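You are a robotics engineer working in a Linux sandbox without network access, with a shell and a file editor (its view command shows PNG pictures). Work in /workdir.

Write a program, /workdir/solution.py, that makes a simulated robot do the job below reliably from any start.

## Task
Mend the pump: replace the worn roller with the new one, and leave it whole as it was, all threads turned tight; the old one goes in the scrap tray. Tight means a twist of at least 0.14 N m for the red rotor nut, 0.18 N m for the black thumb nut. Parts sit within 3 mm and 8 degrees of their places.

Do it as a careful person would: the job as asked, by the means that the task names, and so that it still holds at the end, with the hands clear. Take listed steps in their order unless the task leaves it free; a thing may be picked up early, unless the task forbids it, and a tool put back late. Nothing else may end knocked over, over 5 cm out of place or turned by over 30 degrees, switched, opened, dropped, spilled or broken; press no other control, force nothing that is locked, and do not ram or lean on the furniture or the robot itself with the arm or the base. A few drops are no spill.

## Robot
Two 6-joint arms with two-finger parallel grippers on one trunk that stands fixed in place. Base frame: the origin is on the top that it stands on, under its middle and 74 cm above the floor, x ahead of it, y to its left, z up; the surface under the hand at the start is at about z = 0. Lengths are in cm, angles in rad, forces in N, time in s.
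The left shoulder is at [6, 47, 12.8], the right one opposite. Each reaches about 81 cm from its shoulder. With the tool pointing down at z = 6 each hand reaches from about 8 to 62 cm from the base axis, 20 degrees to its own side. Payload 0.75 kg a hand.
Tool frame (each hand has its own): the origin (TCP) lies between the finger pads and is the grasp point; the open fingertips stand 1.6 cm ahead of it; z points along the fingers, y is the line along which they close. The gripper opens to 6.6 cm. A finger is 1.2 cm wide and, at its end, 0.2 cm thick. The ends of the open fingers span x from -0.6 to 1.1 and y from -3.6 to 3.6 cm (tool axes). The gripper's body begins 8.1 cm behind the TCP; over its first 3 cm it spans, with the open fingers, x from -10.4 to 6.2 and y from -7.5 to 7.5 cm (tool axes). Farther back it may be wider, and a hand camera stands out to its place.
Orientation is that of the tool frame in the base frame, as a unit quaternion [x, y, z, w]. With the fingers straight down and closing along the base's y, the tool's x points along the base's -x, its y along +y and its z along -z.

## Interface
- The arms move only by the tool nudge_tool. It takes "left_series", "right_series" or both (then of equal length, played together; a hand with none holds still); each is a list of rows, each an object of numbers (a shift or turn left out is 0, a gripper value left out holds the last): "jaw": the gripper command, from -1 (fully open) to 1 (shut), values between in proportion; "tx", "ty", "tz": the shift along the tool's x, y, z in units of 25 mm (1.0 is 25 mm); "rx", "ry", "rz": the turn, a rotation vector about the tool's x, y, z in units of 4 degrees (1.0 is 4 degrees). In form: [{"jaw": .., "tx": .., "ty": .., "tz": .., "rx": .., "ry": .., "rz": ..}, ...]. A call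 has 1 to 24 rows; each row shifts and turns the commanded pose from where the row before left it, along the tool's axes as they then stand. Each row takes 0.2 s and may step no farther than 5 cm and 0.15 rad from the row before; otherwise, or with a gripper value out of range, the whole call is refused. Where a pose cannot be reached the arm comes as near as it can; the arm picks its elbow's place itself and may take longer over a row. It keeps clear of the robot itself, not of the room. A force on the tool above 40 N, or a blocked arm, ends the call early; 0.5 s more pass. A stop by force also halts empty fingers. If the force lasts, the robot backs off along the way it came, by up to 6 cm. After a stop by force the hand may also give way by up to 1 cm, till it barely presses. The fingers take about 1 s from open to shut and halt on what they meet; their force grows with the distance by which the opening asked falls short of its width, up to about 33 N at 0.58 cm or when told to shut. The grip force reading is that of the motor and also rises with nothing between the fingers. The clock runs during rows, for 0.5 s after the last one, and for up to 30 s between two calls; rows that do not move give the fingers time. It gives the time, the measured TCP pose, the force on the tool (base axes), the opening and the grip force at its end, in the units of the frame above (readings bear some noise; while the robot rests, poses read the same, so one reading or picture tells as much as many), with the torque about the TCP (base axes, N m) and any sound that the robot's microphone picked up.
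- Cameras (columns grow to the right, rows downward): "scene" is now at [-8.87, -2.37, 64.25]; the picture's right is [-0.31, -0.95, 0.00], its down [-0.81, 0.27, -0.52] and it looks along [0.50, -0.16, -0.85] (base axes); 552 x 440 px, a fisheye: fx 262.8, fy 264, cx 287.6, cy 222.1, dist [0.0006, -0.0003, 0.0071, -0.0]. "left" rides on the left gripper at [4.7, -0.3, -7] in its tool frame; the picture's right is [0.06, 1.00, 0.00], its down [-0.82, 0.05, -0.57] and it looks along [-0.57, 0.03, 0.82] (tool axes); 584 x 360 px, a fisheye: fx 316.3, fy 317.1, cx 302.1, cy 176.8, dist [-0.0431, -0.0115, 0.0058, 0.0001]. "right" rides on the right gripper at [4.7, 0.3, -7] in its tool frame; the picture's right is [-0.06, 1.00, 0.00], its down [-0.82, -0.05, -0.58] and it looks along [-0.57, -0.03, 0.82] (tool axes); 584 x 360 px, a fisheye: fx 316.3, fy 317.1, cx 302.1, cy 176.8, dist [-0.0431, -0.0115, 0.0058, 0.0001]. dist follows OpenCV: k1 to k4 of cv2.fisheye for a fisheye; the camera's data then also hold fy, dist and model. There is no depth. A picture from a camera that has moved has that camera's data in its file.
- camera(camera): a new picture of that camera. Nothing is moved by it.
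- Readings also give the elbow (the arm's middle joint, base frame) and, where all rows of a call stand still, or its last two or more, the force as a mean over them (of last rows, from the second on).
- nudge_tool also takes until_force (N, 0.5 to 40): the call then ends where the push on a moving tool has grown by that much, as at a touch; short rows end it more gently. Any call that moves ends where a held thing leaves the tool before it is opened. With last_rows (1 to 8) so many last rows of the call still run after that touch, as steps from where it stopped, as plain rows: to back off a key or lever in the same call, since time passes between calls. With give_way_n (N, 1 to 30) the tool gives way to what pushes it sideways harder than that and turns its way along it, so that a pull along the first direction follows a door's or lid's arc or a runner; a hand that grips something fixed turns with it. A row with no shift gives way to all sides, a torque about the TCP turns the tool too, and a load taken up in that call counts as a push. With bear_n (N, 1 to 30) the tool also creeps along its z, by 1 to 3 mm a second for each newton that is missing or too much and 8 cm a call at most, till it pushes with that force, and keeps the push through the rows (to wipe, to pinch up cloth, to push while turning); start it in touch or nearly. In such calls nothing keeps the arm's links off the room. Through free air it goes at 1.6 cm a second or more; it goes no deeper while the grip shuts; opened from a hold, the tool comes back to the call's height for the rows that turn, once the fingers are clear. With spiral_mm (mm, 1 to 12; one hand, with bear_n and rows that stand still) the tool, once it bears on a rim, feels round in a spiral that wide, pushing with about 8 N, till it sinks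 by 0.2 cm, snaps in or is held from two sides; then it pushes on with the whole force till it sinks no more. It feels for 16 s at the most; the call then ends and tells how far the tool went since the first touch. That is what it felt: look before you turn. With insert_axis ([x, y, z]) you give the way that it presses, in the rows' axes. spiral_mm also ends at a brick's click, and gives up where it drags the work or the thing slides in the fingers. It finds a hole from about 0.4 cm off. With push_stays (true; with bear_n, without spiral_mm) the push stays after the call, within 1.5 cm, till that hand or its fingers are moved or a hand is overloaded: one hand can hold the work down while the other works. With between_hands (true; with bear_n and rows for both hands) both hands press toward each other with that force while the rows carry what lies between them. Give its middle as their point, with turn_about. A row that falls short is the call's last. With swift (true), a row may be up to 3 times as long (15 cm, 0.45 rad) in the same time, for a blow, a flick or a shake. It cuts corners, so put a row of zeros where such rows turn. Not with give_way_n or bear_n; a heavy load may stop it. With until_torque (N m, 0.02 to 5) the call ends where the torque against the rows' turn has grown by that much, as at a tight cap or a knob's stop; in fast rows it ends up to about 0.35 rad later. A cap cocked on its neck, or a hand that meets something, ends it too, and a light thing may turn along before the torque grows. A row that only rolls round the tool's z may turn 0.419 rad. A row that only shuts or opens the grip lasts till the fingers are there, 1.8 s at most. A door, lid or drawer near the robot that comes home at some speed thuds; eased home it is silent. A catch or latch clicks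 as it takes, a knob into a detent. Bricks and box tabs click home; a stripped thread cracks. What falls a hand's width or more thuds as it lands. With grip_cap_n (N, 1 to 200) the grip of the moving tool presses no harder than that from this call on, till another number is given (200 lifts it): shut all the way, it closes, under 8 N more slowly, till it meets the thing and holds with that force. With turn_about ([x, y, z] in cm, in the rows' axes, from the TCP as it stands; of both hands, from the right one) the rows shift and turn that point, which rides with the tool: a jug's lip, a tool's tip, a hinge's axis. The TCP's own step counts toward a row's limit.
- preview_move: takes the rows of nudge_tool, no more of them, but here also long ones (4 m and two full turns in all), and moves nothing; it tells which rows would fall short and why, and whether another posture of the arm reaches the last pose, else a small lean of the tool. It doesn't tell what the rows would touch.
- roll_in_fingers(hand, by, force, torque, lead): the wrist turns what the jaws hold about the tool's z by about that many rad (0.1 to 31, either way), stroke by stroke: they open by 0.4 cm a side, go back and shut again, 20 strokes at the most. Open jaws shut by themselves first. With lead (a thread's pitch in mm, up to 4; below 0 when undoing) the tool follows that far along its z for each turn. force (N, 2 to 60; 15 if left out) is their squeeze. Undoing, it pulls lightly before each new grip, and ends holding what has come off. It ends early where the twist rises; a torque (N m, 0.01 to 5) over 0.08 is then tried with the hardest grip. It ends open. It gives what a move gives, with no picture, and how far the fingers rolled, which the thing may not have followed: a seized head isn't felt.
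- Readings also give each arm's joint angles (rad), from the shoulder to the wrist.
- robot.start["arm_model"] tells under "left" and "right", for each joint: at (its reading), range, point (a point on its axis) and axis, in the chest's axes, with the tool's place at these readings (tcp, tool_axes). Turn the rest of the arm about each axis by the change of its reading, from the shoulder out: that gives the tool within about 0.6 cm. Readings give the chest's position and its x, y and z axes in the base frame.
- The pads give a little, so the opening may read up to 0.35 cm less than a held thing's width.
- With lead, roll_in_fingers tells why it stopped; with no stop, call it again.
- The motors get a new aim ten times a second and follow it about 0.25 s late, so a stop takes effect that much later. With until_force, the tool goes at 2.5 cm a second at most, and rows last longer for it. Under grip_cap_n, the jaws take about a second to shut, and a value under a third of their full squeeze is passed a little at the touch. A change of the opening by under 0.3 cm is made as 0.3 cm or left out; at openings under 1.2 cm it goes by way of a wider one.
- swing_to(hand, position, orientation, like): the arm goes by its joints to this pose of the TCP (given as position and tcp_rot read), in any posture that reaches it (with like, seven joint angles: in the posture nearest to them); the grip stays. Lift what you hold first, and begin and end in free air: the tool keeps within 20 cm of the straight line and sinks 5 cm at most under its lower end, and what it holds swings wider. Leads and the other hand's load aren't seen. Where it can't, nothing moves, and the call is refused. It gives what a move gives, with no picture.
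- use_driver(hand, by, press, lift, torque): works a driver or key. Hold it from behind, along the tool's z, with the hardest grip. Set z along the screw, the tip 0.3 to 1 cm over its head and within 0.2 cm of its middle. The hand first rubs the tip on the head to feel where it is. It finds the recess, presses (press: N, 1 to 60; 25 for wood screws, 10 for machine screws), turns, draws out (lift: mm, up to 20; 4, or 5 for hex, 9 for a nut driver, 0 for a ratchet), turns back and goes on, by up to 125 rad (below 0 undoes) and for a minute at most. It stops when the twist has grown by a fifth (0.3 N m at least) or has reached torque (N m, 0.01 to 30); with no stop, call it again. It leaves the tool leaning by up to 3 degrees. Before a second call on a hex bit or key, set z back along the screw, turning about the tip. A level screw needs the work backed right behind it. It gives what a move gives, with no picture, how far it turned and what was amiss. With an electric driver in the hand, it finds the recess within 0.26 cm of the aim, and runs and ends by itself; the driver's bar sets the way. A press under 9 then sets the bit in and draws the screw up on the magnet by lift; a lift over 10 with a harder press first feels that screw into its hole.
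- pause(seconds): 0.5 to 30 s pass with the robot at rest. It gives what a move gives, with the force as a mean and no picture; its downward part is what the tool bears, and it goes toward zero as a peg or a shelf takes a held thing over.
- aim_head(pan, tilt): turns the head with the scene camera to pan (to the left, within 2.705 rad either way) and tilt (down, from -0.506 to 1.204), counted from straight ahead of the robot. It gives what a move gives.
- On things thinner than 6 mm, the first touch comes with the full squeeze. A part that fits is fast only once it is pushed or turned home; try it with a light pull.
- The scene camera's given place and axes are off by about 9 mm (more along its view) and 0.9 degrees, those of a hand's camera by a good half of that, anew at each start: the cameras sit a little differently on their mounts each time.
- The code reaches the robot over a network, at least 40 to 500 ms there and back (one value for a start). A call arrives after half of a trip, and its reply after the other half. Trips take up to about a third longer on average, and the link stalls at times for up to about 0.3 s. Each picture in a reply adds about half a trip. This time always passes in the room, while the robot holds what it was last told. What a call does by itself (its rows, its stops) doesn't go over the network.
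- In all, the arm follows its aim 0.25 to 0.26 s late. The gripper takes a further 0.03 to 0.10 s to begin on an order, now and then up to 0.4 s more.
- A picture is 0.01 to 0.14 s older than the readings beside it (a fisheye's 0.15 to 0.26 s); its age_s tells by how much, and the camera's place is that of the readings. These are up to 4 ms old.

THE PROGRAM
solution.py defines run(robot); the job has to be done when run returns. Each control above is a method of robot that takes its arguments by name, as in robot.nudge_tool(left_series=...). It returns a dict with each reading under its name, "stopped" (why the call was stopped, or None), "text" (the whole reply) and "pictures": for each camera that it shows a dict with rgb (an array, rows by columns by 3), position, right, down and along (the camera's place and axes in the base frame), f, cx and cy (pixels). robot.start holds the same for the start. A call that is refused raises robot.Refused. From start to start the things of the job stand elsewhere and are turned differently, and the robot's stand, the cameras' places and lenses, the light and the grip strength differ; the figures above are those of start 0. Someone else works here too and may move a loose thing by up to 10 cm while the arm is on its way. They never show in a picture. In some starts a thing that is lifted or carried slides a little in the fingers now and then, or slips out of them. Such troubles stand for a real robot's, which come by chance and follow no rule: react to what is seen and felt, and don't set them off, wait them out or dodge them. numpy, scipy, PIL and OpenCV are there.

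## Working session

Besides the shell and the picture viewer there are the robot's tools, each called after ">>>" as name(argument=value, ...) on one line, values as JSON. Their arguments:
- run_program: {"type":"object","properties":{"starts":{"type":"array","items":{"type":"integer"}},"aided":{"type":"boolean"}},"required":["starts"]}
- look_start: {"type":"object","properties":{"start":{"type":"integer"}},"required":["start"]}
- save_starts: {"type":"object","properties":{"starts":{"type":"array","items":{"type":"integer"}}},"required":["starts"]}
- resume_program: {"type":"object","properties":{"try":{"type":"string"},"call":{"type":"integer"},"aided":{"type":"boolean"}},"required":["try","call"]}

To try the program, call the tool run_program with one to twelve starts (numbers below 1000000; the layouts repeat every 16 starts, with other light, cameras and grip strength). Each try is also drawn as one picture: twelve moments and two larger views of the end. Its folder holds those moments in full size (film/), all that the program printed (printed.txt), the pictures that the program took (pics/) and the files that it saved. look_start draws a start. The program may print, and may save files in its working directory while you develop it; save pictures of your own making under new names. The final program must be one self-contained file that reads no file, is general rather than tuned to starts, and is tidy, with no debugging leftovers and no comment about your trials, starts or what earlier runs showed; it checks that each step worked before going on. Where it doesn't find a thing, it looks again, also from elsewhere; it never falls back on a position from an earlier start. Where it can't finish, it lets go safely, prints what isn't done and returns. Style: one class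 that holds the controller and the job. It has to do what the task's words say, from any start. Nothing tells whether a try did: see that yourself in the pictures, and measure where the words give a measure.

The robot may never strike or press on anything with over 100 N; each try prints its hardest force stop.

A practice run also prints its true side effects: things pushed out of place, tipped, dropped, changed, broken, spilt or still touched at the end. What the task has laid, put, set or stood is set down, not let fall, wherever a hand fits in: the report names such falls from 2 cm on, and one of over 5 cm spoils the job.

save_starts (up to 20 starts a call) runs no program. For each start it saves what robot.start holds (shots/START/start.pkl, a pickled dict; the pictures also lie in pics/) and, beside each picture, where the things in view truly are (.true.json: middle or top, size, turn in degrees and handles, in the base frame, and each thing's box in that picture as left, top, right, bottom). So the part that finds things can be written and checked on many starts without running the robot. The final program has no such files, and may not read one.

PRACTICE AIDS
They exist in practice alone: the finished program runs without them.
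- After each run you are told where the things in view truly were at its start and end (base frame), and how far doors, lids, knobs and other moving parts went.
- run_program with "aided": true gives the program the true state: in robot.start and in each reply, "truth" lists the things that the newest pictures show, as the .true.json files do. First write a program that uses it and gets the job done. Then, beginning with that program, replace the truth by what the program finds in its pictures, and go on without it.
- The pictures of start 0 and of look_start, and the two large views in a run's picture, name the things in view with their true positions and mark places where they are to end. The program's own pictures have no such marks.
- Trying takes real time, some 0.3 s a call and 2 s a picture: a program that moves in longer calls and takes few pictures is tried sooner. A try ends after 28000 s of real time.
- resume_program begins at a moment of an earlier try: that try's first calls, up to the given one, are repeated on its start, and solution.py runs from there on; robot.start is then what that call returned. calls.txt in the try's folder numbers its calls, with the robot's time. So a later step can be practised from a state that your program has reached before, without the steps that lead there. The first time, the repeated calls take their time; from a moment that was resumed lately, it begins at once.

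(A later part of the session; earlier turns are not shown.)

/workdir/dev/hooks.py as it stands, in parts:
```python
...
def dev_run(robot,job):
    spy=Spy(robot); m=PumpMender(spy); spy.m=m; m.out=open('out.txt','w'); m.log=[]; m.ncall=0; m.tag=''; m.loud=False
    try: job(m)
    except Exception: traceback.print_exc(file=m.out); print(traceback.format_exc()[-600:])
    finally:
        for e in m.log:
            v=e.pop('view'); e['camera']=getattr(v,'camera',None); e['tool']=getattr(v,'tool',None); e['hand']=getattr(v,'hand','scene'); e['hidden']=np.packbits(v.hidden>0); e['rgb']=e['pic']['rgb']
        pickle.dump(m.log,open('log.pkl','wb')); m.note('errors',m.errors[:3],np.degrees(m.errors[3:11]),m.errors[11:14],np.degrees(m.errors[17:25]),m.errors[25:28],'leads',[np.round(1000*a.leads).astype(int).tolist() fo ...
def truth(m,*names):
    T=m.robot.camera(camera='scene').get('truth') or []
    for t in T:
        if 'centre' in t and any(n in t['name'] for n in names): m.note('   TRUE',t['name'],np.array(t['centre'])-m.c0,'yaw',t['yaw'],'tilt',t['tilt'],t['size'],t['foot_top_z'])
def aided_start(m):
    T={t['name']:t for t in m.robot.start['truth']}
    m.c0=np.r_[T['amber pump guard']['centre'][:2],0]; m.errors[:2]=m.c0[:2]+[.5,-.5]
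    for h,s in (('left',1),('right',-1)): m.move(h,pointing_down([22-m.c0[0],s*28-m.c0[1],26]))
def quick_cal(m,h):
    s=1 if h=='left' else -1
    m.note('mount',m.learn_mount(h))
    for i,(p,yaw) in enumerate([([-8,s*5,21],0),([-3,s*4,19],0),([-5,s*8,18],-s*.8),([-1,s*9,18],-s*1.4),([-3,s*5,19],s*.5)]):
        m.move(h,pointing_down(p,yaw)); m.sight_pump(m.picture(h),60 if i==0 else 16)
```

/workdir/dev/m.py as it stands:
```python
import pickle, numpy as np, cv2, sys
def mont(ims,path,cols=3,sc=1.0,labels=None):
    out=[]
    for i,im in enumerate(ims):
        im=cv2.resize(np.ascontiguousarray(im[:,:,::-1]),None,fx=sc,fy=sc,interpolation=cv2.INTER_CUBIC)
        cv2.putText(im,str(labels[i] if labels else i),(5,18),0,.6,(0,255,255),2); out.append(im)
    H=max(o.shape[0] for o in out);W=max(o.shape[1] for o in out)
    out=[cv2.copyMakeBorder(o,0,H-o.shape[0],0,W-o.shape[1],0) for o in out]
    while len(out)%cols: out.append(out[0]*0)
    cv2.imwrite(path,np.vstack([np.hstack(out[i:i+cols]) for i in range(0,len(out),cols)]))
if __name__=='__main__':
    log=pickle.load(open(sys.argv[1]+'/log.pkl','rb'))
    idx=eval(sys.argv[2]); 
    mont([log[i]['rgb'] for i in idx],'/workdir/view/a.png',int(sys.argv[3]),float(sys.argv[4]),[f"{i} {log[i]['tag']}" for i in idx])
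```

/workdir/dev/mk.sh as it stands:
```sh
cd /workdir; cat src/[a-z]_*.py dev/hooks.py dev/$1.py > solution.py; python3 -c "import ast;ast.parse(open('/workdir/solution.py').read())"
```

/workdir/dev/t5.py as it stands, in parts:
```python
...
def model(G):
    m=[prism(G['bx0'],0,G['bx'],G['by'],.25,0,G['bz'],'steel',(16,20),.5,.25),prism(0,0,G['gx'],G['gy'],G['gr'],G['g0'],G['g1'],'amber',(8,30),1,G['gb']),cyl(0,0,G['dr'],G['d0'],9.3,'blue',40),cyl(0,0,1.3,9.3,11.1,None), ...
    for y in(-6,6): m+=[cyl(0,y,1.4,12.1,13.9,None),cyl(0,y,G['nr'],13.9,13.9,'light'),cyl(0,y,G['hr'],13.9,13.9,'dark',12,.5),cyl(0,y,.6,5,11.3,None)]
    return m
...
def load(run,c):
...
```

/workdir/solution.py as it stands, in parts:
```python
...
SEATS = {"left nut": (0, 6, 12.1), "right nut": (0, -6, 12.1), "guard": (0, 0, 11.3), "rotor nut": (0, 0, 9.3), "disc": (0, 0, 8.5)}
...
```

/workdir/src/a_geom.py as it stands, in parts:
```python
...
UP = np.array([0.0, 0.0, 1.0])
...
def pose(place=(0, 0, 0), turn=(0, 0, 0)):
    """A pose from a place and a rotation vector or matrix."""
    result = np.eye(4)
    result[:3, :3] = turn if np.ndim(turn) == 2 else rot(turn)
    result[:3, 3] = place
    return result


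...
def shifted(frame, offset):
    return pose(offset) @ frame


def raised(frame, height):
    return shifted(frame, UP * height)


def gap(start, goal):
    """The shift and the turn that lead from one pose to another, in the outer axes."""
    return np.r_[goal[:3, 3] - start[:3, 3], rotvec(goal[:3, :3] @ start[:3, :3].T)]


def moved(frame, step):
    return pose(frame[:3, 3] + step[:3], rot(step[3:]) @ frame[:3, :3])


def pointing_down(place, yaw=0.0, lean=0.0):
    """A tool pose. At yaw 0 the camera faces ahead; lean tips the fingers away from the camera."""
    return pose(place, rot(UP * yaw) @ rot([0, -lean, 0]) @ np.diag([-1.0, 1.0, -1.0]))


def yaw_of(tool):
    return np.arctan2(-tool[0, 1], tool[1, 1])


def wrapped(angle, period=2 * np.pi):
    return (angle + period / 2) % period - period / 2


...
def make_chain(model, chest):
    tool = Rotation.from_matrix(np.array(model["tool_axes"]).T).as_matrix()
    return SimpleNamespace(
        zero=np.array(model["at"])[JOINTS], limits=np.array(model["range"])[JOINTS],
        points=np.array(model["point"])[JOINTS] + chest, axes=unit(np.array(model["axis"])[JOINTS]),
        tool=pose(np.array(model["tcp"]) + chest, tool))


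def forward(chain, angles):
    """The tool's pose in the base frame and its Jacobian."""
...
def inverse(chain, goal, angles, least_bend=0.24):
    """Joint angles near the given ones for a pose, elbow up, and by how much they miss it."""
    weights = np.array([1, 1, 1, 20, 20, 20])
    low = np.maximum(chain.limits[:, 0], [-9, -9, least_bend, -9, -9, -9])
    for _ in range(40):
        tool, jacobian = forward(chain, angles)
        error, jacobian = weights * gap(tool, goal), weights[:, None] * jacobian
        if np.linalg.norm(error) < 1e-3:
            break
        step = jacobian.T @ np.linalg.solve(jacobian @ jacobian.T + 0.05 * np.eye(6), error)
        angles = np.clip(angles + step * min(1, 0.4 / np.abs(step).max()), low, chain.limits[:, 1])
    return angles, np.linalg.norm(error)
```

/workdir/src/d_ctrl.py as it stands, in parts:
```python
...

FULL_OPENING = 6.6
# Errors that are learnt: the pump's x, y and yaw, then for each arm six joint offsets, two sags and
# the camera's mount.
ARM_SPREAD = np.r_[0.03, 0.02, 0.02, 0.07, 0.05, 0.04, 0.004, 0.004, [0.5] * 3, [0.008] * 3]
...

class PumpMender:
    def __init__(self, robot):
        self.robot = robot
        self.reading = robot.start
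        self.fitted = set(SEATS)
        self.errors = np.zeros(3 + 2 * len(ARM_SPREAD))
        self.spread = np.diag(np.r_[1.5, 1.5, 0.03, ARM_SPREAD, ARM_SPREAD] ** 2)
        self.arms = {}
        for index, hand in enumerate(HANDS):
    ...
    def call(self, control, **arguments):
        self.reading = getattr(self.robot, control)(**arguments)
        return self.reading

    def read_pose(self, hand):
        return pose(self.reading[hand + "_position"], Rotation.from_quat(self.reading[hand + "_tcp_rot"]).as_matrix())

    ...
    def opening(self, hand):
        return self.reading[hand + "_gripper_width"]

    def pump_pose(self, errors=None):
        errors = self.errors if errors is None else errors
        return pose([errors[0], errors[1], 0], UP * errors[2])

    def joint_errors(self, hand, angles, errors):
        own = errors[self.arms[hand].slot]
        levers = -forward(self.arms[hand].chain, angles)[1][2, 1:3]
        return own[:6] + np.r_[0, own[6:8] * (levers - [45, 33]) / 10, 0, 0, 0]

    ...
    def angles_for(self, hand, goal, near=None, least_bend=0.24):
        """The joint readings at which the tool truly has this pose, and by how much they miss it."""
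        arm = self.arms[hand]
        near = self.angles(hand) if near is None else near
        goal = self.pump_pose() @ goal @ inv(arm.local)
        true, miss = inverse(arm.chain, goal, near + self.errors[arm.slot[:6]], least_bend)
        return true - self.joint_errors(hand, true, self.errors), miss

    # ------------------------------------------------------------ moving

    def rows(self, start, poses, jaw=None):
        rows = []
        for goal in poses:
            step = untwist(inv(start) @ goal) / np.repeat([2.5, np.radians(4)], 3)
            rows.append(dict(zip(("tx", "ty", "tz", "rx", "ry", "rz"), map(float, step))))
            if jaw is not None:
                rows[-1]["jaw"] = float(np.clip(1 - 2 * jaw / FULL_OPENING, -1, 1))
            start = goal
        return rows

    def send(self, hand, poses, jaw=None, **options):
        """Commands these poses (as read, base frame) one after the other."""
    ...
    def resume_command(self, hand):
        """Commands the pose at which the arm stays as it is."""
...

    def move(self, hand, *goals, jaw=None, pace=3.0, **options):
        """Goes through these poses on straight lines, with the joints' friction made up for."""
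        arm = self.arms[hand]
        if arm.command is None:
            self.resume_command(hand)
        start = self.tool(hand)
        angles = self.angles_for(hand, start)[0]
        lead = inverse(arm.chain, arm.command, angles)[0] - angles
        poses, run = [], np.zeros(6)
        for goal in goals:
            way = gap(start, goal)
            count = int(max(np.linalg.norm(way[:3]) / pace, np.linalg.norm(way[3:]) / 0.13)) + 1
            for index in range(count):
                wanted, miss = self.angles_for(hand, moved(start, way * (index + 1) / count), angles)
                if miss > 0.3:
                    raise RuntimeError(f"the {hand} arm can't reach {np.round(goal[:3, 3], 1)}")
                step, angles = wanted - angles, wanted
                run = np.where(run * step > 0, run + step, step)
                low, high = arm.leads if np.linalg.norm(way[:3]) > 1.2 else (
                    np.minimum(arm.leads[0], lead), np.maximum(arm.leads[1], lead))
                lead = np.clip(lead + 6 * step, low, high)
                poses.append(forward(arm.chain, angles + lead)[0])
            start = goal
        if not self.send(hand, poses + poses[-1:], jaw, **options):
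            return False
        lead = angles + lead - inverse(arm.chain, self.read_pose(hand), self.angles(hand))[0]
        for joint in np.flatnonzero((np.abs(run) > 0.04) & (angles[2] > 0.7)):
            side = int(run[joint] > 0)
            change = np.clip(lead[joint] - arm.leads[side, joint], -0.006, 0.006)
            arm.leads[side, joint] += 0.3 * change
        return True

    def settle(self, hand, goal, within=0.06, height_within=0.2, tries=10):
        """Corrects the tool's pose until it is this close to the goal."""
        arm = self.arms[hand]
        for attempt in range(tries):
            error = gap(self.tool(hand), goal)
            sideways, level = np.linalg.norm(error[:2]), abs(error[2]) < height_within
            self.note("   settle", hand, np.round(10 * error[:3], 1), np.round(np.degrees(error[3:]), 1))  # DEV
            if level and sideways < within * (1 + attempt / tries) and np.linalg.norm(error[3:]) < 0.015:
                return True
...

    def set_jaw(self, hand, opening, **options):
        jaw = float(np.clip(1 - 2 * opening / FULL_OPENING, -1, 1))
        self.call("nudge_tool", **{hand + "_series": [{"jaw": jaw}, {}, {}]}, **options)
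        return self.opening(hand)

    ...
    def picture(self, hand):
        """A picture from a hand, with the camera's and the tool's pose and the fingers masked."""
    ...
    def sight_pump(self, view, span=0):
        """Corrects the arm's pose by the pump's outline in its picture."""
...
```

View /workdir/view/a.png

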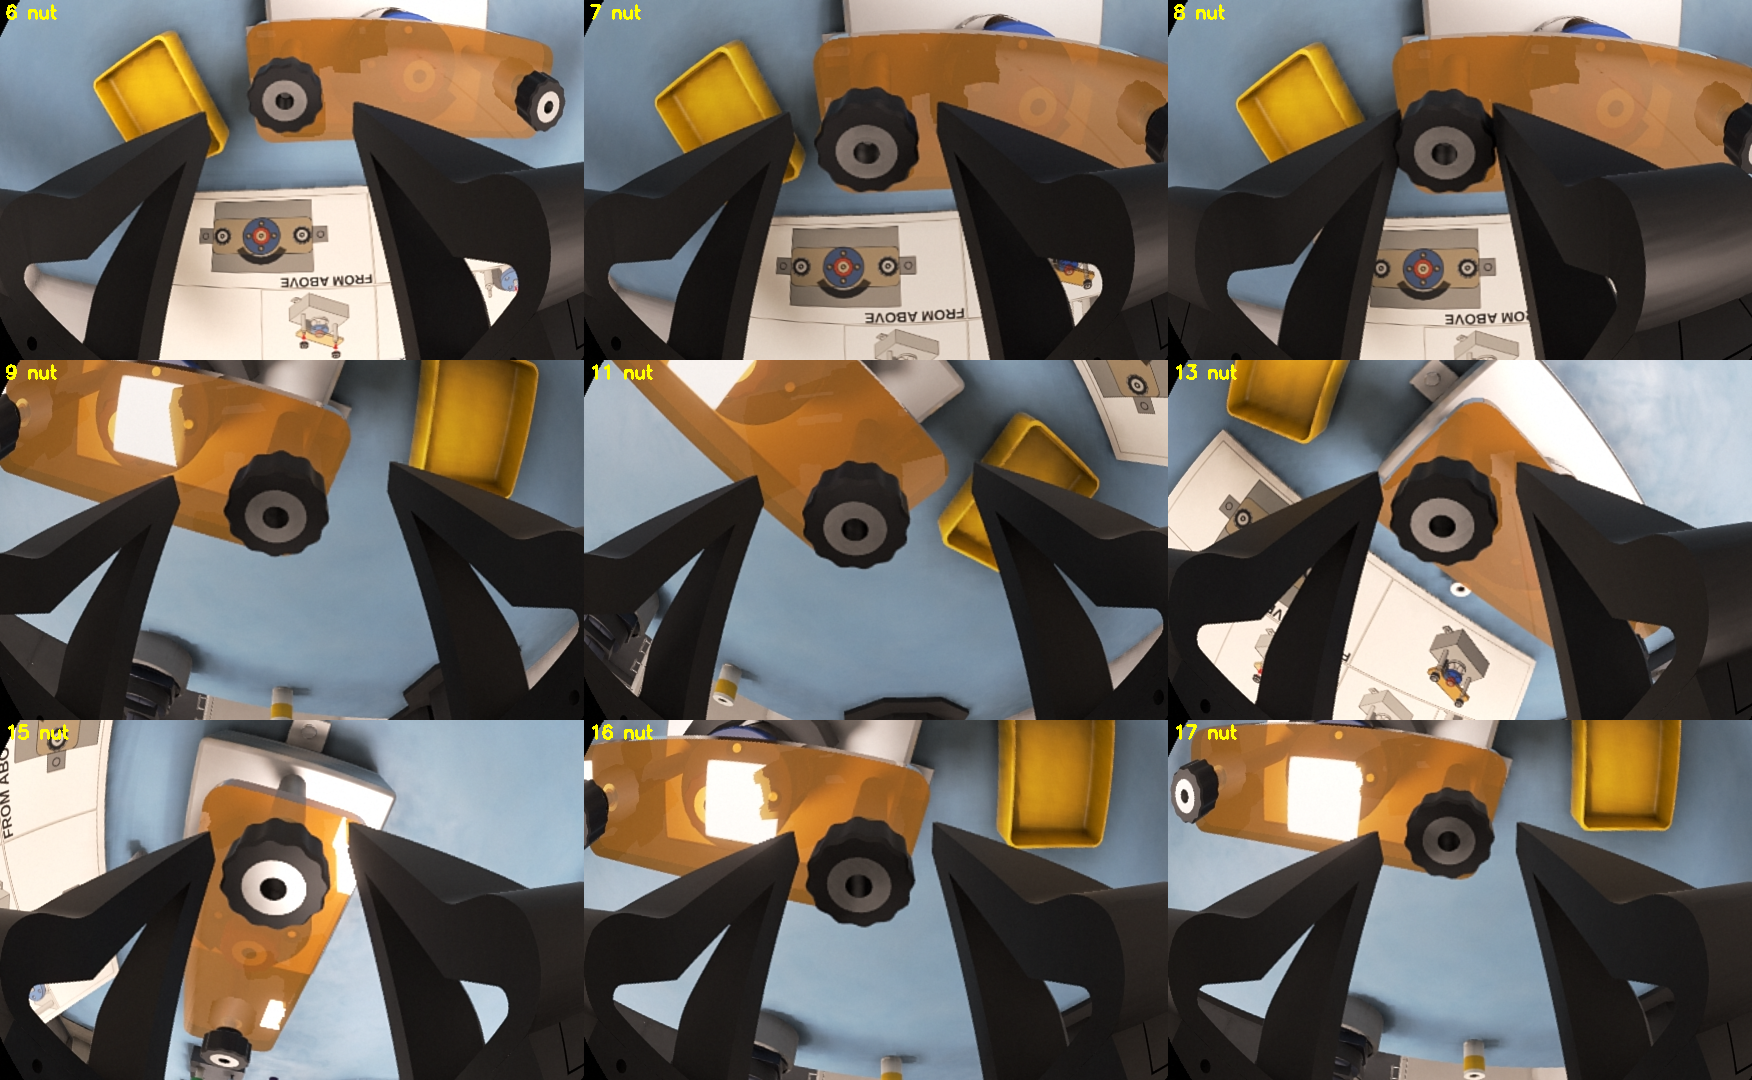

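View /workdir/start0/pics/000_scene.png

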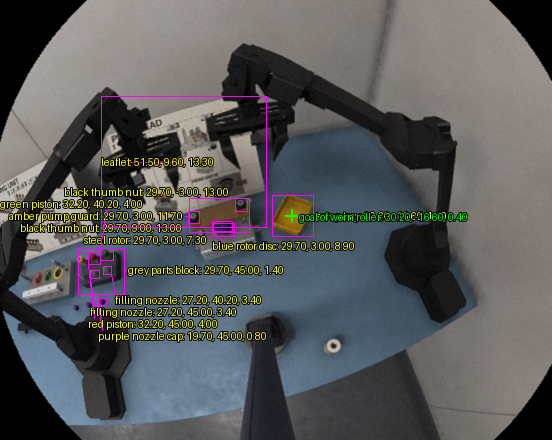

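```bash
cd /workdir; ls runs runs/006_start14; python3 - <<'E'
import pickle,numpy as np,json,glob
s=pickle.load(open('shots/0/start.pkl','rb'))
print(s['arm_model']['right']['range'], s['arm_model']['right']['axis'], s['arm_model']['left']['axis'])
print(s['text'][-900:])
for i in range(16):
    T={}
    for f in glob.glob(f'shots/{i}/pics/*.true.json'):
        d=json.load(open(f)); d=d['things'] if isinstance(d,dict) and 'things' in d else d
        for t in d: T[t['name']]=t
    print(i,[ (k[:9],[round(x,1) for x in T[k]['centre'][:2]],T[k].get('yaw')) for k in T if 'centre' in T[k] and any(n in k for n in('guard','tray','leaflet'))])
E
```

```text
runs:
002_start0
003_start0
004_start14
004_start7
005_start7
006_start14

runs/006_start14:
calls.txt
film
film.png
log.pkl
out.txt
pics
printed.txt
solution.py
[[-3.05433, 3.05433], [-1.81514, 1.22173], [0.0, 0.0], [0.03491, 3.10669], [-3.05433, 3.05433], [-1.8326, 2.19911], [-3.05433, 3.05433]] [[0.0, 0.0, 1.0], [-0.8727, 0.4882, 0.0], [0.0, 0.0, 0.0], [-0.8727, 0.4882, 0.0], [0.455, 0.8134, 0.3625], [-0.8728, 0.4881, 0.0003], [-0.007, -0.0119, -0.9999]] [[0.0, 0.0, -1.0], [0.8631, 0.505, 0.0], [0.0, 0.0, 0.0], [0.8631, 0.505, 0.0], [-0.4876, 0.8333, -0.2606], [0.8631, 0.5051, 0.0004], [0.0067, -0.0122, 0.9999]]
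time: 0.0
left_position: [26.45, 12.09, 28.87]
left_tcp_rot: [0.0, 1.0, 0.006, -0.002]
left_ft_force: [-0.2, 0.3, -0.1]
left_torque: [-0.04, -0.01, 0.0]
left_gripper_width: 6.6
left_grasp_force: 0.0
left_joint angles: [1.042, 0.199, 0.0, 1.108, 0.0, 1.848, 1.04]
left_elbow: [11.9, 36.78, 41.0]
right_position: [28.0, -7.66, 28.86]
right_tcp_rot: [-0.001, 1.0, -0.006, -0.004]
right_ft_force: [0.5, 0.2, -0.6]
right_torque: [-0.01, -0.01, 0.02]
right_gripper_width: 6.6
right_grasp_force: 0.1
right_joint angles: [1.061, 0.408, 0.0, 0.791, 0.0, 1.955, 1.058]
right_elbow: [14.5, -31.82, 38.01]
chest position: [0.0, -0.01, 12.8]
chest axes: [[1.0, 0.0004, 0.0], [-0.0004, 1.0, 0.0], [0.0, 0.0, 1.0]]
head pan, tilt: [-0.321, 1.021]
0 [('amber pum', [29.7, 3.0], -90.0), ('scrap tra', [30.2, -16.6], -41.0), ('leaflet', [51.5, 9.6], -90.0)]
1 [('amber pum', [29.7, -7.0], -90.0), ('scrap tra', [31.8, -25.9], -110.0)]
2 [('amber pum', [29.7, 3.0], -90.0), ('scrap tra', [19.9, -13.8], 153.0), ('leaflet', [52.2, 3.7], -89.0)]
3 [('amber pum', [29.7, 3.0], -90.0), ('scrap tra', [23.4, -15.1], -126.0), ('leaflet', [53.6, 3.0], -90.0)]
4 [('amber pum', [34.7, 3.0], -90.0), ('scrap tra', [24.2, -13.1], 73.0), ('leaflet', [51.9, -2.0], -86.0)]
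5 [('amber pum', [34.7, 3.0], -90.0), ('scrap tra', [32.2, -18.2], -47.0), ('leaflet', [53.2, -1.9], -88.0)]
6 [('amber pum', [34.7, -7.0], -90.0), ('scrap tra', [40.6, -34.6], -84.0), ('leaflet', [52.5, -4.1], -86.0)]
7 [('amber pum', [34.7, 3.0], -90.0), ('scrap tra', [29.5, -30.0], 42.0), ('leaflet', [56.6, 1.3], -94.0)]
8 [('amber pum', [29.7, -2.0], -90.0), ('scrap tra', [33.6, -24.8], -93.0), ('leaflet', [53.6, -2.0], -90.0)]
9 [('amber pum', [34.7, -2.0], -90.0), ('scrap tra', [35.0, -26.4], -133.0), ('leaflet', [54.6, 5.9], -83.0)]
10 [('amber pum', [29.7, -2.0], -90.0), ('scrap tra', [25.6, -30.6], 177.0), ('leaflet', [50.5, -4.4], -90.0)]
11 [('amber pum', [34.7, 3.0], -90.0), ('scrap tra', [21.2, -13.4], 123.0), ('leaflet', [54.0, -8.2], -82.0)]
12 [('amber pum', [29.7, -2.0], -90.0), ('scrap tra', [23.1, -26.8], -12.0), ('leaflet', [49.8, -13.3], -83.0)]
13 [('amber pum', [34.7, 3.0], -90.0), ('scrap tra', [18.3, -7.2], -68.0), ('leaflet', [58.6, 3.0], -90.0)]
14 [('amber pum', [34.7, -2.0], -90.0), ('scrap tra', [39.1, -19.8], 19.0), ('leaflet', [58.6, -2.0], -90.0)]
15 [('amber pum', [34.7, 3.0], -90.0), ('scrap tra', [39.2, -12.8], -17.0), ('leaflet', [58.6, 3.0], -90.0)]
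```

```bash
cd /workdir; python3 - <<'E'
import re
p='src/a_geom.py'; s=open(p).read()
s=s.replace('''    low = np.maximum(chain.limits[:, 0], [-9, -9, least_bend, -9, -9, -9])
''','''    low = np.r_[np.maximum(chain.limits[:5, 0], [-9, -9, least_bend, -9, -9]), -9]
    high = np.r_[chain.limits[:5, 1], 9]
''').replace("low, chain.limits[:, 1])","low, high)")
s=s.replace('''def pointing_down(''','''def rolled(tool, angle):
    return tool @ pose(turn=UP * angle)


def pointing_down(''')
s=s.replace('''        tool=pose(np.array(model["tcp"]) + chest, tool))''','''        tool=pose(np.array(model["tcp"]) + chest, tool), sense=np.sign(tool[:, 2] @ model["axis"][6]))''')
open(p,'w').write(s)
p='src/d_ctrl.py'; s=open(p).read()
s=s.replace('''        return true - self.joint_errors(hand, true, self.errors), miss
''','''        return true - self.joint_errors(hand, true, self.errors), miss

    def aim(self, hand):
        """The joint angles that are commanded."""
        arm = self.arms[hand]
        return inverse(arm.chain, arm.command, self.angles(hand), 0.1)[0]
''')
a=s.index('    def move(self'); b=s.index('    def set_jaw')
s=s[:a]+'''    def move(self, hand, *goals, jaw=None, pace=3.0, **options):
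        """Goes through these poses on straight lines, with the joints' friction made up for."""
        arm = self.arms[hand]
        if arm.command is None:
            self.resume_command(hand)
        start = self.tool(hand)
        angles = self.angles_for(hand, start)[0]
        lead = self.aim(hand) - angles
        poses, run = [], np.zeros(6)
        for goal in goals:
            roll = wrapped(self.angles_for(hand, goal, angles)[0][5])
            spin = (np.clip(roll, -ROLL_LIMIT, ROLL_LIMIT) - angles[5]) * arm.chain.sense
            goal = rolled(goal, (np.clip(roll, -ROLL_LIMIT, ROLL_LIMIT) - roll) * arm.chain.sense)
            way = gap(start, rolled(goal, -spin))
            count = int(max(np.linalg.norm(way[:3]) / pace, (np.linalg.norm(way[3:]) + abs(spin)) / 0.14)) + 1
            for part in np.arange(1, count + 1) / count:
                wanted, miss = self.angles_for(hand, rolled(moved(start, way * part), spin * part), angles)
                if miss > 0.3:
                    raise RuntimeError(f"the {hand} arm can't reach {np.round(goal[:3, 3], 1)}")
                step, angles = wanted - angles, wanted
                run = np.where(run * step > 0, run + step, step)
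                low, high = arm.leads if np.linalg.norm(way[:3]) > 1.2 else (
                    np.minimum(arm.leads[0], lead), np.maximum(arm.leads[1], lead))
                lead = np.clip(lead + 6 * step, low, high)
                poses.append(forward(arm.chain, angles + lead)[0])
            start = goal
        if not self.send(hand, poses + poses[-1:], jaw, **options):
            return False
        lead = angles + lead - inverse(arm.chain, self.read_pose(hand), self.angles(hand))[0]
        for joint in np.flatnonzero((np.abs(run) > 0.04) & (angles[2] > 0.7)):
            side = int(run[joint] > 0)
            change = np.clip(lead[joint] - arm.leads[side, joint], -0.006, 0.006)
            arm.leads[side, joint] += 0.3 * change
        return True

    def trim(self, hand, goal, point=(0, 0, 0), within=0.035, tries=6):
        """Brings a point of the tool over its goal with the wrist alone, which sticks the least."""
        arm = self.arms[hand]
        for _ in range(tries):
            error = gap(self.tool(hand) @ pose(point), goal @ pose(point))
            self.note("   trim", hand, np.round(10 * error[:3], 1), np.round(np.degrees(error[3:]), 1), np.round(1000 * (self.aim(hand) - self.angles(hand)), 1))  # DEV
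            if np.linalg.norm(error[:2]) < within:
                return True
            angles, aim = self.angles(hand), self.aim(hand)
            tool, jacobian = forward(arm.chain, angles)
            levers = jacobian[:3, 3:5] + np.cross(jacobian[3:, 3:5].T, tool[:3, :3] @ point).T
            steps = np.linalg.solve(levers[:2], (self.pump_pose()[:3, :3] @ error[:3])[:2])
            for joint, step in zip((3, 4), steps):
                if abs(step) > 0.001:
                    edge = angles[joint] + 0.8 * arm.leads[int(step > 0), joint]
                    aim[joint] = step + (max if step > 0 else min)(aim[joint], edge)
            self.send(hand, [forward(arm.chain, aim)[0]] * 2)
        return False

    def twirl(self, hand, angle, opening, rate=0.41, **options):
        """Sets the fingers, then turns the wrist alone."""
        arm = self.arms[hand]
        count = int(abs(angle) / rate) + 1
        rows = [{"jaw": jaw_for(opening)}] + [{"rz": float(angle / count / np.radians(4))}] * count
        reply = self.call("nudge_tool", **{hand + "_series": rows}, **options)
        arm.command = None if reply["stopped"] or arm.command is None else rolled(arm.command, angle)
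        return reply

'''+s[b:]
s=s.replace('''        jaw = float(np.clip(1 - 2 * opening / FULL_OPENING, -1, 1))
        self.call("nudge_tool", **{hand + "_series": [{"jaw": jaw}, {}, {}]}, **options)''','''        self.call("nudge_tool", **{hand + "_series": [{"jaw": jaw_for(opening)}]}, **options)''')
s=s.replace("float(np.clip(1 - 2 * jaw / FULL_OPENING, -1, 1))","jaw_for(jaw)")
s=s.replace('''FULL_OPENING = 6.6
''','''FULL_OPENING = 6.6
ROLL_LIMIT = 2.98
''').replace('''class PumpMender:''','''def jaw_for(opening):
    return float(np.clip(1 - 2 * opening / FULL_OPENING, -1, 1))


class PumpMender:''')
open(p,'w').write(s)
p='dev/hooks.py'; s=open(p).read()
s+='''
import base64, zlib
def checkpoint(m,name):
    st={k:v for k,v in vars(m).items() if k not in('robot','reading','out','log','_pic','_truth')}
    open(f'state_{name}.txt','w').write(base64.b64encode(zlib.compress(pickle.dumps(st))).decode()); m.note('CHECKPOINT',name,'after call',m.ncall)
_init=PumpMender.__init__
def _init2(self,robot):
    if 'STATE' in globals():
        self.robot=robot; self.reading=robot.start; vars(self).update(pickle.loads(zlib.decompress(base64.b64decode(STATE))))
    else: _init(self,robot)
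PumpMender.__init__=_init2
'''
s=s.replace("m.log=[]; m.ncall=0;","m.log=[]; m.ncall=getattr(m,'ncall',0);")
open(p,'w').write(s)
open('dev/mk.sh','w').write('''cd /workdir; cat src/[a-z]_*.py dev/hooks.py dev/$1.py > solution.py
if [ -n "$2" ]; then echo "STATE='$(cat $2)'" >> solution.py; fi
python3 -c "import ast;ast.parse(open('/workdir/solution.py').read())"
''')
E
cat > dev/e6.py <<'E'
def over(m,h,G,up=3.0,jaw=4.4):
    m.move(h,raised(G,up),jaw=jaw); m.sight_pump(m.picture(h))
    m.move(h,G,pace=1); m.sight_pump(m.picture(h)); m.trim(h,G)
def strokes(m,h,n,sign,width,what,cap=20):
    sense=m.arms[h].chain.sense
    for k in range(n):
        back=-sign*2.9-m.angles(h)[5]*sense
        m.twirl(h,back,width+1.0)
        m.twirl(h,sign*5.8,0,grip_cap_n=cap)
        m.picture(h); truth(m,what)
def lay(m,h,p,z):
    G=pointing_down([p[0],p[1],z],yaw_of(m.tool(h)))
    t=m.tool(h); m.move(h,shifted(G,[0,0,t[2,3]-z]),raised(G,3)); m.picture(h); m.move(h,G,pace=1); m.picture(h); m.note('laid at',m.tool(h)[:3,3])
    m.set_jaw(h,min(6.6,m.opening(h)+1.5)); m.move(h,raised(G,4)); m.picture(h); m.move(h,raised(G,9)); m.picture(h); m.move(h,raised(G,17-z))
def job(m):
    aided_start(m); h='right'
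    m.tag='cal'; quick_cal(m,h)
    for name,spot in (('right nut',(-10,-12)),('left nut',(-14,-8))):
        G=pointing_down(np.array(SEATS[name])+[0,0,2.1]); m.tag=name
        over(m,h,G); m.loud=True
        strokes(m,h,7,-1,2.8,'thumb')
        m.fitted.discard(name)
        m.move(h,raised(m.tool(h),1.0),pace=.5); m.picture(h); truth(m,'thumb')
        m.move(h,raised(m.tool(h),2.0),pace=1); m.picture(h); truth(m,'thumb'); m.loud=False
        m.move(h,pointing_down(m.tool(h)[:3,3],0)); m.picture(h)
        lay(m,h,spot,1.9); truth(m,'thumb')
    checkpoint(m,'a')
    m.tag='guard'; G=pointing_down([0,0,12.7],-np.pi/2); over(m,h,G,jaw=6.6); m.loud=True
    m.set_jaw(h,0,grip_cap_n=20); m.picture(h); m.fitted.discard('guard')
    m.move(h,raised(G,1),pace=.5); m.picture(h); truth(m,'guard'); m.move(h,raised(G,4),pace=1); m.picture(h); truth(m,'guard'); m.loud=False
    lay(m,h,(-13,6),1.8); truth(m,'guard')
    m.tag='inner'
    for p,yaw in (([-6,0,18],0),([-2,0,16],0),([0,-4,16],1.57),([0,4,16],-1.57),([3,0,16],2.8),([0,0,15],0.8),([-9,-2,13],0)):
        m.move(h,pointing_down(p,yaw)); m.sight_pump(m.picture(h))
    truth(m,'')
    m.move(h,pointing_down([-3,0,17],0))
    checkpoint(m,'b')
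def run(robot): dev_run(robot,job)
E
sh dev/mk.sh e6
```

```text
(no output)
```

>>> run_program(starts=[1], aided=true)

```text
start 1: the program ran to its end; ended at 292 s after 175 calls; force stops 0; side effects: none; picture: runs/007_start1/film.png
truly, at the start (base frame, cm): steel rotor middle [29.7, -7.0, 7.3], turned -90.0 degrees; roller middle [8.6, -7.2, 1.1], turned -86.0 degrees; blue rotor disc middle [29.7, -7.0, 8.9], turned -90.0 degrees; amber pump guard middle [29.7, -7.0, 11.7], turned -90.0 degrees; black thumb nut middle [29.7, -1.0, 13.0], turned -90.0 degrees; black thumb nut middle [29.7, -13.0, 13.0], turned -90.0 degrees; worn roller middle [27.8, -7.0, 7.3], turned -90.0 degrees; scrap tray top [31.8, -25.9, 0.4], turned -110.0 degrees; yellow piston middle [32.2, 39.8, 4.0], turned 90.0 degrees; filling nozzle middle [27.2, 39.8, 3.4], turned 90.0 degrees; red piston middle [32.2, 35.0, 4.0], turned 90.0 degrees; filling nozzle middle [27.2, 35.0, 3.4], turned 90.0 degrees; scrap tray middle [31.8, -25.9, 1.4], turned -110.0 degrees; green piston middle [32.2, 30.2, 4.0], turned 90.0 degrees; filling nozzle middle [27.2, 30.2, 3.4], turned 90.0 degrees; purple nozzle cap middle [19.7, 46.0, 0.8], turned 90.0 degrees
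truly, at the end (base frame, cm): steel rotor middle [29.7, -7.0, 7.3], turned -90.0 degrees; roller middle [8.6, -7.2, 1.1], turned -86.0 degrees; blue rotor disc middle [29.7, -7.0, 8.9], turned -90.0 degrees; amber pump guard middle [17.2, -0.9, 0.4], turned -92.0 degrees; red rotor nut middle [29.7, -7.0, 10.2], turned -90.0 degrees; black thumb nut middle [15.7, -15.0, 0.9], turned -167.0 degrees; black thumb nut middle [19.8, -19.4, 0.9], turned -165.0 degrees; worn roller middle [27.8, -7.0, 7.3], turned -90.0 degrees; scrap tray top [31.8, -25.9, 0.4], turned -110.0 degrees; filling nozzle middle [27.2, 30.2, 3.4], turned 90.0 degrees; filling nozzle middle [27.2, 35.0, 3.4], turned 90.0 degrees; green piston middle [32.2, 30.2, 4.0], turned 90.0 degrees; red piston middle [32.2, 35.0, 4.0], turned 90.0 degrees; filling nozzle middle [27.2, 39.8, 3.4], turned 90.0 degrees; yellow piston middle [32.2, 39.8, 4.0], turned 90.0 degrees; scrap tray middle [31.8, -25.9, 1.4], turned -110.0 degrees
```

```bash
cd /workdir; grep -v "local\|learn" runs/007_start1/out.txt | grep -v "\[12.1, 13.9\]" | cut -c1-170
```

```text
[5] mount True
[19]    trim right [-2.4  0.5  1.8] [-0.1  0.2 -0.1] [ 1.3 -0.8 -4.7 -1.1  4.  -0.9]
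[20]    trim right [-0.7  0.8  3.4] [ 0.1 -0.4  0.1] [-0.7 -2.8 -5.7  7.9  6.9 -0.9]
[21]    trim right [ 0.6 -0.8  4.8] [-0.2 -0.8  0.2] [-0.7 -6.8 -5.7  2.2 -0.  -0.9]
[22]    trim right [0.1 0.  5. ] [ 0.1 -0.7  0.1] [-0.7 -7.8 -5.7 -0.3  4.  -0.9]
[23]   > nudge_tool right {} t 33.0 at [-0.16 -6.02 13.74] F [-2.0, -3.1, 0.0] Tz 0.0 w 3.8 0.0  
[24]   > nudge_tool right {'grip_cap_n': 20} t 37.4 at [-0.1  -6.07 13.75] F [1.3, 3.7, 6.0] Tz -0.01 w 2.62 17.3  
[26]    TRUE black thumb nut [ 0.  -6.  13.1] yaw -122.0 tilt 0 [2.8, 2.8, 1.8] [12.2, 14.0]
[27]   > nudge_tool right {} t 42.4 at [-0.11 -6.07 13.74] F [-1.0, -0.2, 1.1] Tz -0.01 w 3.82 0.0  
[28]   > nudge_tool right {'grip_cap_n': 20} t 47.1 at [-0.1  -6.07 13.75] F [1.7, 2.3, 9.5] Tz -0.04 w 2.62 17.4  
[30]    TRUE black thumb nut [ 0.  -6.  13.2] yaw -152.0 tilt 0 [2.8, 2.8, 1.8] [12.3, 14.1]
[31]   > nudge_tool right {} t 52.3 at [-0.15 -5.8  13.72] F [2.1, 2.8, 4.8] Tz 0.05 w 3.82 0.0  
[32]   > nudge_tool right {'grip_cap_n': 20} t 56.9 at [-0.06 -6.03 13.74] F [-2.4, -2.1, 0.6] Tz -0.04 w 2.62 19.2  
[34]    TRUE black thumb nut [ 0.  -6.  13.3] yaw 178.0 tilt 0 [2.8, 2.8, 1.8] [12.4, 14.2]
[35]   > nudge_tool right {} t 61.9 at [-0.09 -5.93 13.71] F [1.5, 1.5, 1.9] Tz 0.02 w 3.82 0.3  
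[36]   > nudge_tool right {'grip_cap_n': 20} t 66.5 at [-0.02 -5.98 13.75] F [-0.2, 0.6, 1.1] Tz -0.06 w 2.62 19.0  
[38]    TRUE black thumb nut [ 0.  -6.  13.4] yaw 148.0 tilt 0 [2.8, 2.8, 1.8] [12.5, 14.3]
[39]   > nudge_tool right {} t 71.5 at [-0.15 -5.92 13.74] F [1.9, 3.4, 3.8] Tz 0.04 w 3.82 0.1  
[40]   > nudge_tool right {'grip_cap_n': 20} t 76.1 at [-0.04 -6.   13.73] F [0.0, 2.4, 2.9] Tz -0.03 w 2.62 18.6  
[42]    TRUE black thumb nut [ 0.  -6.  13.5] yaw 118.0 tilt 0 [2.8, 2.8, 1.8] [12.6, 14.4]
[43]   > nudge_tool right {} t 81.2 at [-0.15 -5.98 13.72] F [-3.9, -4.0, -0.1] Tz 0.03 w 3.82 0.1  
[44]   > nudge_tool right {'grip_cap_n': 20} t 85.8 at [-0.07 -6.03 13.71] F [0.6, 2.3, 4.3] Tz -0.03 w 2.5 19.0  
[46]    TRUE black thumb nut [ 0.  -6.  13.6] yaw 88.0 tilt 0 [2.8, 2.8, 1.8] [12.7, 14.5]
[47]   > nudge_tool right {} t 90.8 at [-0.11 -5.91 13.72] F [-0.7, 2.2, 3.3] Tz 0.05 w 3.78 0.0  
[48]   > nudge_tool right {'grip_cap_n': 20} t 95.7 at [-0.04 -6.   13.72] F [2.6, 4.0, 6.7] Tz -0.03 w 2.48 18.4  
[50]    TRUE black thumb nut [ 0.  -6.  13.6] yaw 58.0 tilt 2 [2.8, 2.8, 1.8] [12.7, 14.6]
[51]   > nudge_tool right {} t 98.0 at [-0.1  -6.08 14.32] F [-0.7, 0.4, -5.9] Tz -0.03 w 2.48 18.6  
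[53]    TRUE black thumb nut [-0.1 -6.1 14.3] yaw 58.0 tilt 2 [2.8, 2.8, 1.8] [13.3, 15.3]
[54]   > nudge_tool right {} t 100.2 at [-0.11 -6.06 15.95] F [0.5, -0.7, -5.2] Tz 0.0 w 2.48 18.6  
[56]    TRUE black thumb nut [-0.1 -6.1 15.9] yaw 58.0 tilt 2 [2.8, 2.8, 1.8] [15.0, 16.9]
[63] laid at [-10.13 -11.76   1.86]
[70]    TRUE black thumb nut [ -9.9 -12.4   0.9] yaw -165.0 tilt 0 [2.8, 2.8, 1.8] [0.0, 1.8]
[74]    trim right [-0.6 -1.   5.6] [ 0.4 -0.3  0.3] [ -2.8 -40.8   1.   -4.6  -1.  -11.2]
[75]    trim right [-0.9 -0.   5.5] [ 0.6 -0.3  0.3] [ -2.8 -40.8  -1.9  -2.6   9.  -11.2]
[76]    trim right [0.5 1.7 5.6] [ 1.  -0.8  0.4] [ -2.8 -38.8  -1.9   3.2   2.1 -11.2]
[77]    trim right [0.3 1.4 5.3] [ 0.8 -0.8  0.3] [ -1.8 -38.8  -1.9   4.   -8.3 -11.2]
[78]    trim right [-0.3 -1.   5.4] [ 0.2 -0.6  0.3] [ -1.8 -38.8  -1.9   2.1  -3.1 -11.2]
[79]    trim right [-0.5  0.1  5.1] [ 0.4 -0.5  0.3] [ -1.8 -36.8  -3.9   0.6   7.5 -11.2]
[81]   > nudge_tool right {} t 135.5 at [-0.14  5.88 13.86] F [0.5, 2.5, 0.5] Tz 0.0 w 3.78 0.1  
[82]   > nudge_tool right {'grip_cap_n': 20} t 139.9 at [-0.11  5.88 13.93] F [3.8, 8.3, 2.7] Tz -0.05 w 2.65 19.9  
[84]    TRUE black thumb nut [ 0.   6.  13.1] yaw -117.0 tilt 0 [2.8, 2.8, 1.8] [12.2, 14.0]
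[84]    TRUE black thumb nut [ -9.9 -12.4   0.9] yaw -165.0 tilt 0 [2.8, 2.8, 1.8] [0.0, 1.8]
[85]   > nudge_tool right {} t 144.9 at [-0.06  5.88 14.09] F [-0.6, -2.0, -2.1] Tz 0.01 w 3.84 0.1  
[86]   > nudge_tool right {'grip_cap_n': 20} t 149.5 at [-0.07  5.93 14.08] F [-1.9, -4.2, -0.3] Tz -0.01 w 2.62 17.6  
[88]    TRUE black thumb nut [ 0.   6.  13.2] yaw -145.0 tilt 0 [2.8, 2.8, 1.8] [12.3, 14.1]
[88]    TRUE black thumb nut [ -9.9 -12.4   0.9] yaw -165.0 tilt 0 [2.8, 2.8, 1.8] [0.0, 1.8]
[89]   > nudge_tool right {} t 154.6 at [-0.07  5.85 13.99] F [0.6, 1.5, -1.1] Tz 0.01 w 3.82 0.1  
[90]   > nudge_tool right {'grip_cap_n': 20} t 159.0 at [-0.13  5.85 14.1 ] F [-2.7, -3.5, 0.6] Tz -0.04 w 2.65 19.3  
[92]    TRUE black thumb nut [ 0.   6.  13.3] yaw -174.0 tilt 0 [2.8, 2.8, 1.8] [12.4, 14.2]
[92]    TRUE black thumb nut [ -9.9 -12.4   0.9] yaw -165.0 tilt 0 [2.8, 2.8, 1.8] [0.0, 1.8]
[93]   > nudge_tool right {} t 164.0 at [-0.08  5.82 14.09] F [4.6, 8.7, 2.1] Tz -0.04 w 3.84 0.1  
[94]   > nudge_tool right {'grip_cap_n': 20} t 168.4 at [-0.12  5.88 14.09] F [1.6, 4.3, 0.0] Tz -0.02 w 2.65 19.3  
[96]    TRUE black thumb nut [ 0.   6.  13.4] yaw 156.0 tilt 0 [2.8, 2.8, 1.8] [12.5, 14.3]
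[96]    TRUE black thumb nut [ -9.9 -12.4   0.9] yaw -165.0 tilt 0 [2.8, 2.8, 1.8] [0.0, 1.8]
[97]   > nudge_tool right {} t 173.4 at [-0.1   5.76 14.06] F [-1.5, -4.4, -2.6] Tz 0.04 w 3.84 0.0  
[98]   > nudge_tool right {'grip_cap_n': 20} t 177.8 at [-0.12  5.9  14.19] F [-1.3, -2.1, 0.2] Tz -0.02 w 2.65 18.6  
[100]    TRUE black thumb nut [ 0.   6.  13.5] yaw 126.0 tilt 0 [2.8, 2.8, 1.8] [12.6, 14.4]
[100]    TRUE black thumb nut [ -9.9 -12.4   0.9] yaw -165.0 tilt 0 [2.8, 2.8, 1.8] [0.0, 1.8]
[101]   > nudge_tool right {} t 182.9 at [-0.15  5.83 14.  ] F [-0.7, -1.4, -2.0] Tz 0.07 w 3.84 0.1  
[102]   > nudge_tool right {'grip_cap_n': 20} t 187.6 at [-0.13  5.88 14.09] F [-0.6, 0.9, -0.1] Tz -0.06 w 2.65 18.8  
[104]    TRUE black thumb nut [ 0.   6.  13.6] yaw 96.0 tilt 0 [2.8, 2.8, 1.8] [12.7, 14.5]
[104]    TRUE black thumb nut [ -9.9 -12.4   0.9] yaw -165.0 tilt 0 [2.8, 2.8, 1.8] [0.0, 1.8]
[105]   > nudge_tool right {} t 192.6 at [-0.05  5.8  13.99] F [-3.0, -5.8, -3.2] Tz -0.01 w 3.84 0.0  
[106]   > nudge_tool right {'grip_cap_n': 20} t 197.2 at [-0.11  5.83 14.08] F [-0.3, 0.0, 0.6] Tz 0.01 w 2.65 17.6  
[108]    TRUE black thumb nut [ 0.   6.  13.7] yaw 65.0 tilt 1 [2.8, 2.8, 1.8] [12.7, 14.6]
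[108]    TRUE black thumb nut [ -9.9 -12.4   0.9] yaw -165.0 tilt 0 [2.8, 2.8, 1.8] [0.0, 1.8]
[109]   > nudge_tool right {} t 199.7 at [-0.14  5.83 15.08] F [-4.7, -7.6, -3.4] Tz -0.02 w 2.65 17.2  
[111]    TRUE black thumb nut [ 0.   6.  14.7] yaw 65.0 tilt 1 [2.8, 2.8, 1.8] [13.7, 15.6]
[111]    TRUE black thumb nut [ -9.9 -12.4   0.9] yaw -165.0 tilt 0 [2.8, 2.8, 1.8] [0.0, 1.8]
[112]   > nudge_tool right {} t 202.1 at [-0.1   5.8  16.97] F [-7.3, -15.2, -5.4] Tz 0.02 w 2.65 17.8  
[114]    TRUE black thumb nut [ 0.   5.9 16.5] yaw 65.0 tilt 1 [2.8, 2.8, 1.8] [15.6, 17.4]
[114]    TRUE black thumb nut [ -9.9 -12.4   0.9] yaw -165.0 tilt 0 [2.8, 2.8, 1.8] [0.0, 1.8]
[121] laid at [-13.98  -7.77   1.95]
[128]    TRUE black thumb nut [-14.   -8.    0.9] yaw -167.0 tilt 0 [2.8, 2.8, 1.8] [0.0, 1.8]
[128]    TRUE black thumb nut [ -9.9 -12.4   0.9] yaw -165.0 tilt 0 [2.8, 2.8, 1.8] [0.0, 1.8]
[128] CHECKPOINT a after call 128
[132]    trim right [-0.7 -0.9  0.9] [-0.1  0.   0.7] [ -3.6 -12.7   7.6   3.5  -1.6 -14.8]
[133]    trim right [-0.1  0.8  2.4] [ 0.2 -0.6  0.7] [  0.4 -12.7   2.6  -2.4   6.7 -12.8]
[134]    trim right [1.1 0.2 2.8] [-0.  -0.8  0.8] [  0.4 -12.7   2.6   0.8  -4.3 -12.8]
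[135]    trim right [0.7 0.3 3. ] [ 0.  -0.8  0.9] [  0.4 -12.7   2.6  -5.5  -7.9 -12.8]
[136]    trim right [-1.2 -0.3  4.3] [-0.3 -0.3  0.8] [  0.4 -12.7  -1.4  -1.6   2.1 -11.8]
[137]    trim right [-0.5 -0.4  4.6] [-0.2 -0.3  0.8] [  0.4 -12.7  -3.4   5.5  10.5 -11.8]
[139]   > nudge_tool right {'grip_cap_n': 20} t 238.8 at [-0.04 -0.18 12.11] F [-0.9, -5.0, -0.5] Tz 0.07 w 5.33 18.8  
[141]   > nudge_tool right {} t 241.0 at [-0.01 -0.06 13.15] F [1.6, 1.5, -4.1] Tz -0.11 w 5.33 19.1  
[143]    TRUE amber pump guard [ 0.   0.1 12.8] yaw -90.0 tilt 1 [15.0, 5.4, 0.8] [12.3, 13.3]
[144]   > nudge_tool right {} t 243.7 at [ 0.04  0.02 15.97] F [-0.7, 0.2, -6.4] Tz -0.04 w 5.33 18.9  
[146]    TRUE amber pump guard [ 0.   0.2 15.7] yaw -90.0 tilt 1 [15.0, 5.4, 0.8] [15.1, 16.2]
[150] laid at [-12.79   6.07   1.65]
[157]    TRUE amber pump guard [-12.5   6.1   0.4] yaw -92.0 tilt 0 [15.0, 5.4, 0.8] [0.0, 0.8]
[174]    TRUE steel rotor [0.  0.  7.3] yaw -90.0 tilt 0 [5.6, 5.6, 3.7] [5.4, 9.1]
[174]    TRUE roller [-21.1  -0.2   1.1] yaw -86.0 tilt 0 [1.7, 1.7, 2.2] [0.0, 2.2]
[174]    TRUE roller [ 0.  -1.9  7.3] yaw -90.0 tilt 0 [1.7, 1.7, 2.2] [6.2, 8.4]
[174]    TRUE roller [0.  1.9 7.3] yaw -90.0 tilt 0 [1.7, 1.7, 2.2] [6.2, 8.4]
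[174]    TRUE blue rotor disc [0.  0.  8.9] yaw -90.0 tilt 0 [5.4, 5.4, 0.8] [8.5, 9.3]
[174]    TRUE amber pump guard [-12.5   6.1   0.4] yaw -92.0 tilt 0 [15.0, 5.4, 0.8] [0.0, 0.8]
[174]    TRUE red rotor nut [ 0.   0.  10.2] yaw -90.0 tilt 0 [2.8, 2.8, 1.8] [9.3, 11.1]
[174]    TRUE black thumb nut [-14.   -8.    0.9] yaw -167.0 tilt 0 [2.8, 2.8, 1.8] [0.0, 1.8]
[174]    TRUE black thumb nut [ -9.9 -12.4   0.9] yaw -165.0 tilt 0 [2.8, 2.8, 1.8] [0.0, 1.8]
[174]    TRUE worn roller [-1.9  0.   7.3] yaw -90.0 tilt 0 [1.7, 1.7, 2.2] [6.2, 8.4]
[174]    TRUE filling nozzle [-2.5 37.2  3.4] yaw 90.0 tilt 0 [1.6, 1.6, 5.9] [0.4, 6.3]
[174]    TRUE filling nozzle [-2.5 42.   3.4] yaw 90.0 tilt 0 [1.6, 1.6, 5.9] [0.4, 6.3]
[174]    TRUE green piston [ 2.5 37.2  4. ] yaw 90.0 tilt 0 [2.2, 2.2, 7.1] [0.4, 7.5]
[174]    TRUE red piston [ 2.5 42.   4. ] yaw 90.0 tilt 0 [2.2, 2.2, 7.1] [0.4, 7.5]
[174]    TRUE scrap tray [  2.1 -18.9   1.4] yaw -110.0 tilt 0 [11.0, 8.5, 2.8] [0.0, 2.8]
[175] CHECKPOINT b after call 175
[175] errors [30.18 -6.36  0.01] [0. 0. 0. 0. 0. 0. 0. 0.] [0. 0. 0.] [-0.98  0.1  -0.06  4.48 -1.66 -2.08 -0.02  0.06] [ 0.12  0.01 -0.22] leads [[[-4, -36, -10, -4, -6,
```

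```bash
cd /workdir; python3 - <<'E'
import pickle
log=pickle.load(open('runs/007_start1/log.pkl','rb'))
print([(i,e['tag']) for i,e in enumerate(log) if i==0 or log[i-1]['tag']!=e['tag']],len(log))
E
grep "learn" runs/007_start1/out.txt | cut -c1-60 | tr '\n' ';'; python3 dev/m.py runs/007_start1 "list(range(len(log)-7,len(log)))+[len(log)-13,len(log)-15]" 3 1.1
```

```text
[(0, 'cal'), (6, 'right nut'), (22, 'left nut'), (38, 'guard'), (47, 'inner')] 54
[5]    learn right 94 0.94 maha 0.9 #0;[7]    learn right 120 0.9 maha 2.3 #1;[9]    learn right 118 0.82 maha 2.4 #2;[11]    learn right 167 0.86 maha 4.3 #3;[13]    learn right 199 0.85 maha 3.9 #4;[15]    learn right 171 0.95 maha 1.1 #5;[17]    learn right 147 0.89 maha 1.2 #6;[19]    learn right 84 0.76 maha 2.3 #7;[72]    learn right 108 0.76 maha 6.5 #22;[74]    learn right 78 0.58 maha 0.4 #23;[130]    learn right 70 0.56 maha 1.5 #38;[132]    learn right 43 0.51 maha 1.5 #39;[159]    learn right 68 0.71 maha 2.0 #47;[161]    learn right 71 0.65 maha 1.5 #48;[163]    learn right 108 0.77 maha 4.8 #49;[166]    learn right 112 0.81 maha 7.6 #50;[169]    learn right 54 0.55 maha 3.7 #51;[171]    learn right 70 0.56 maha 1.1 #52;[173]    learn right 55 0.79 maha 3.2 #53;
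```

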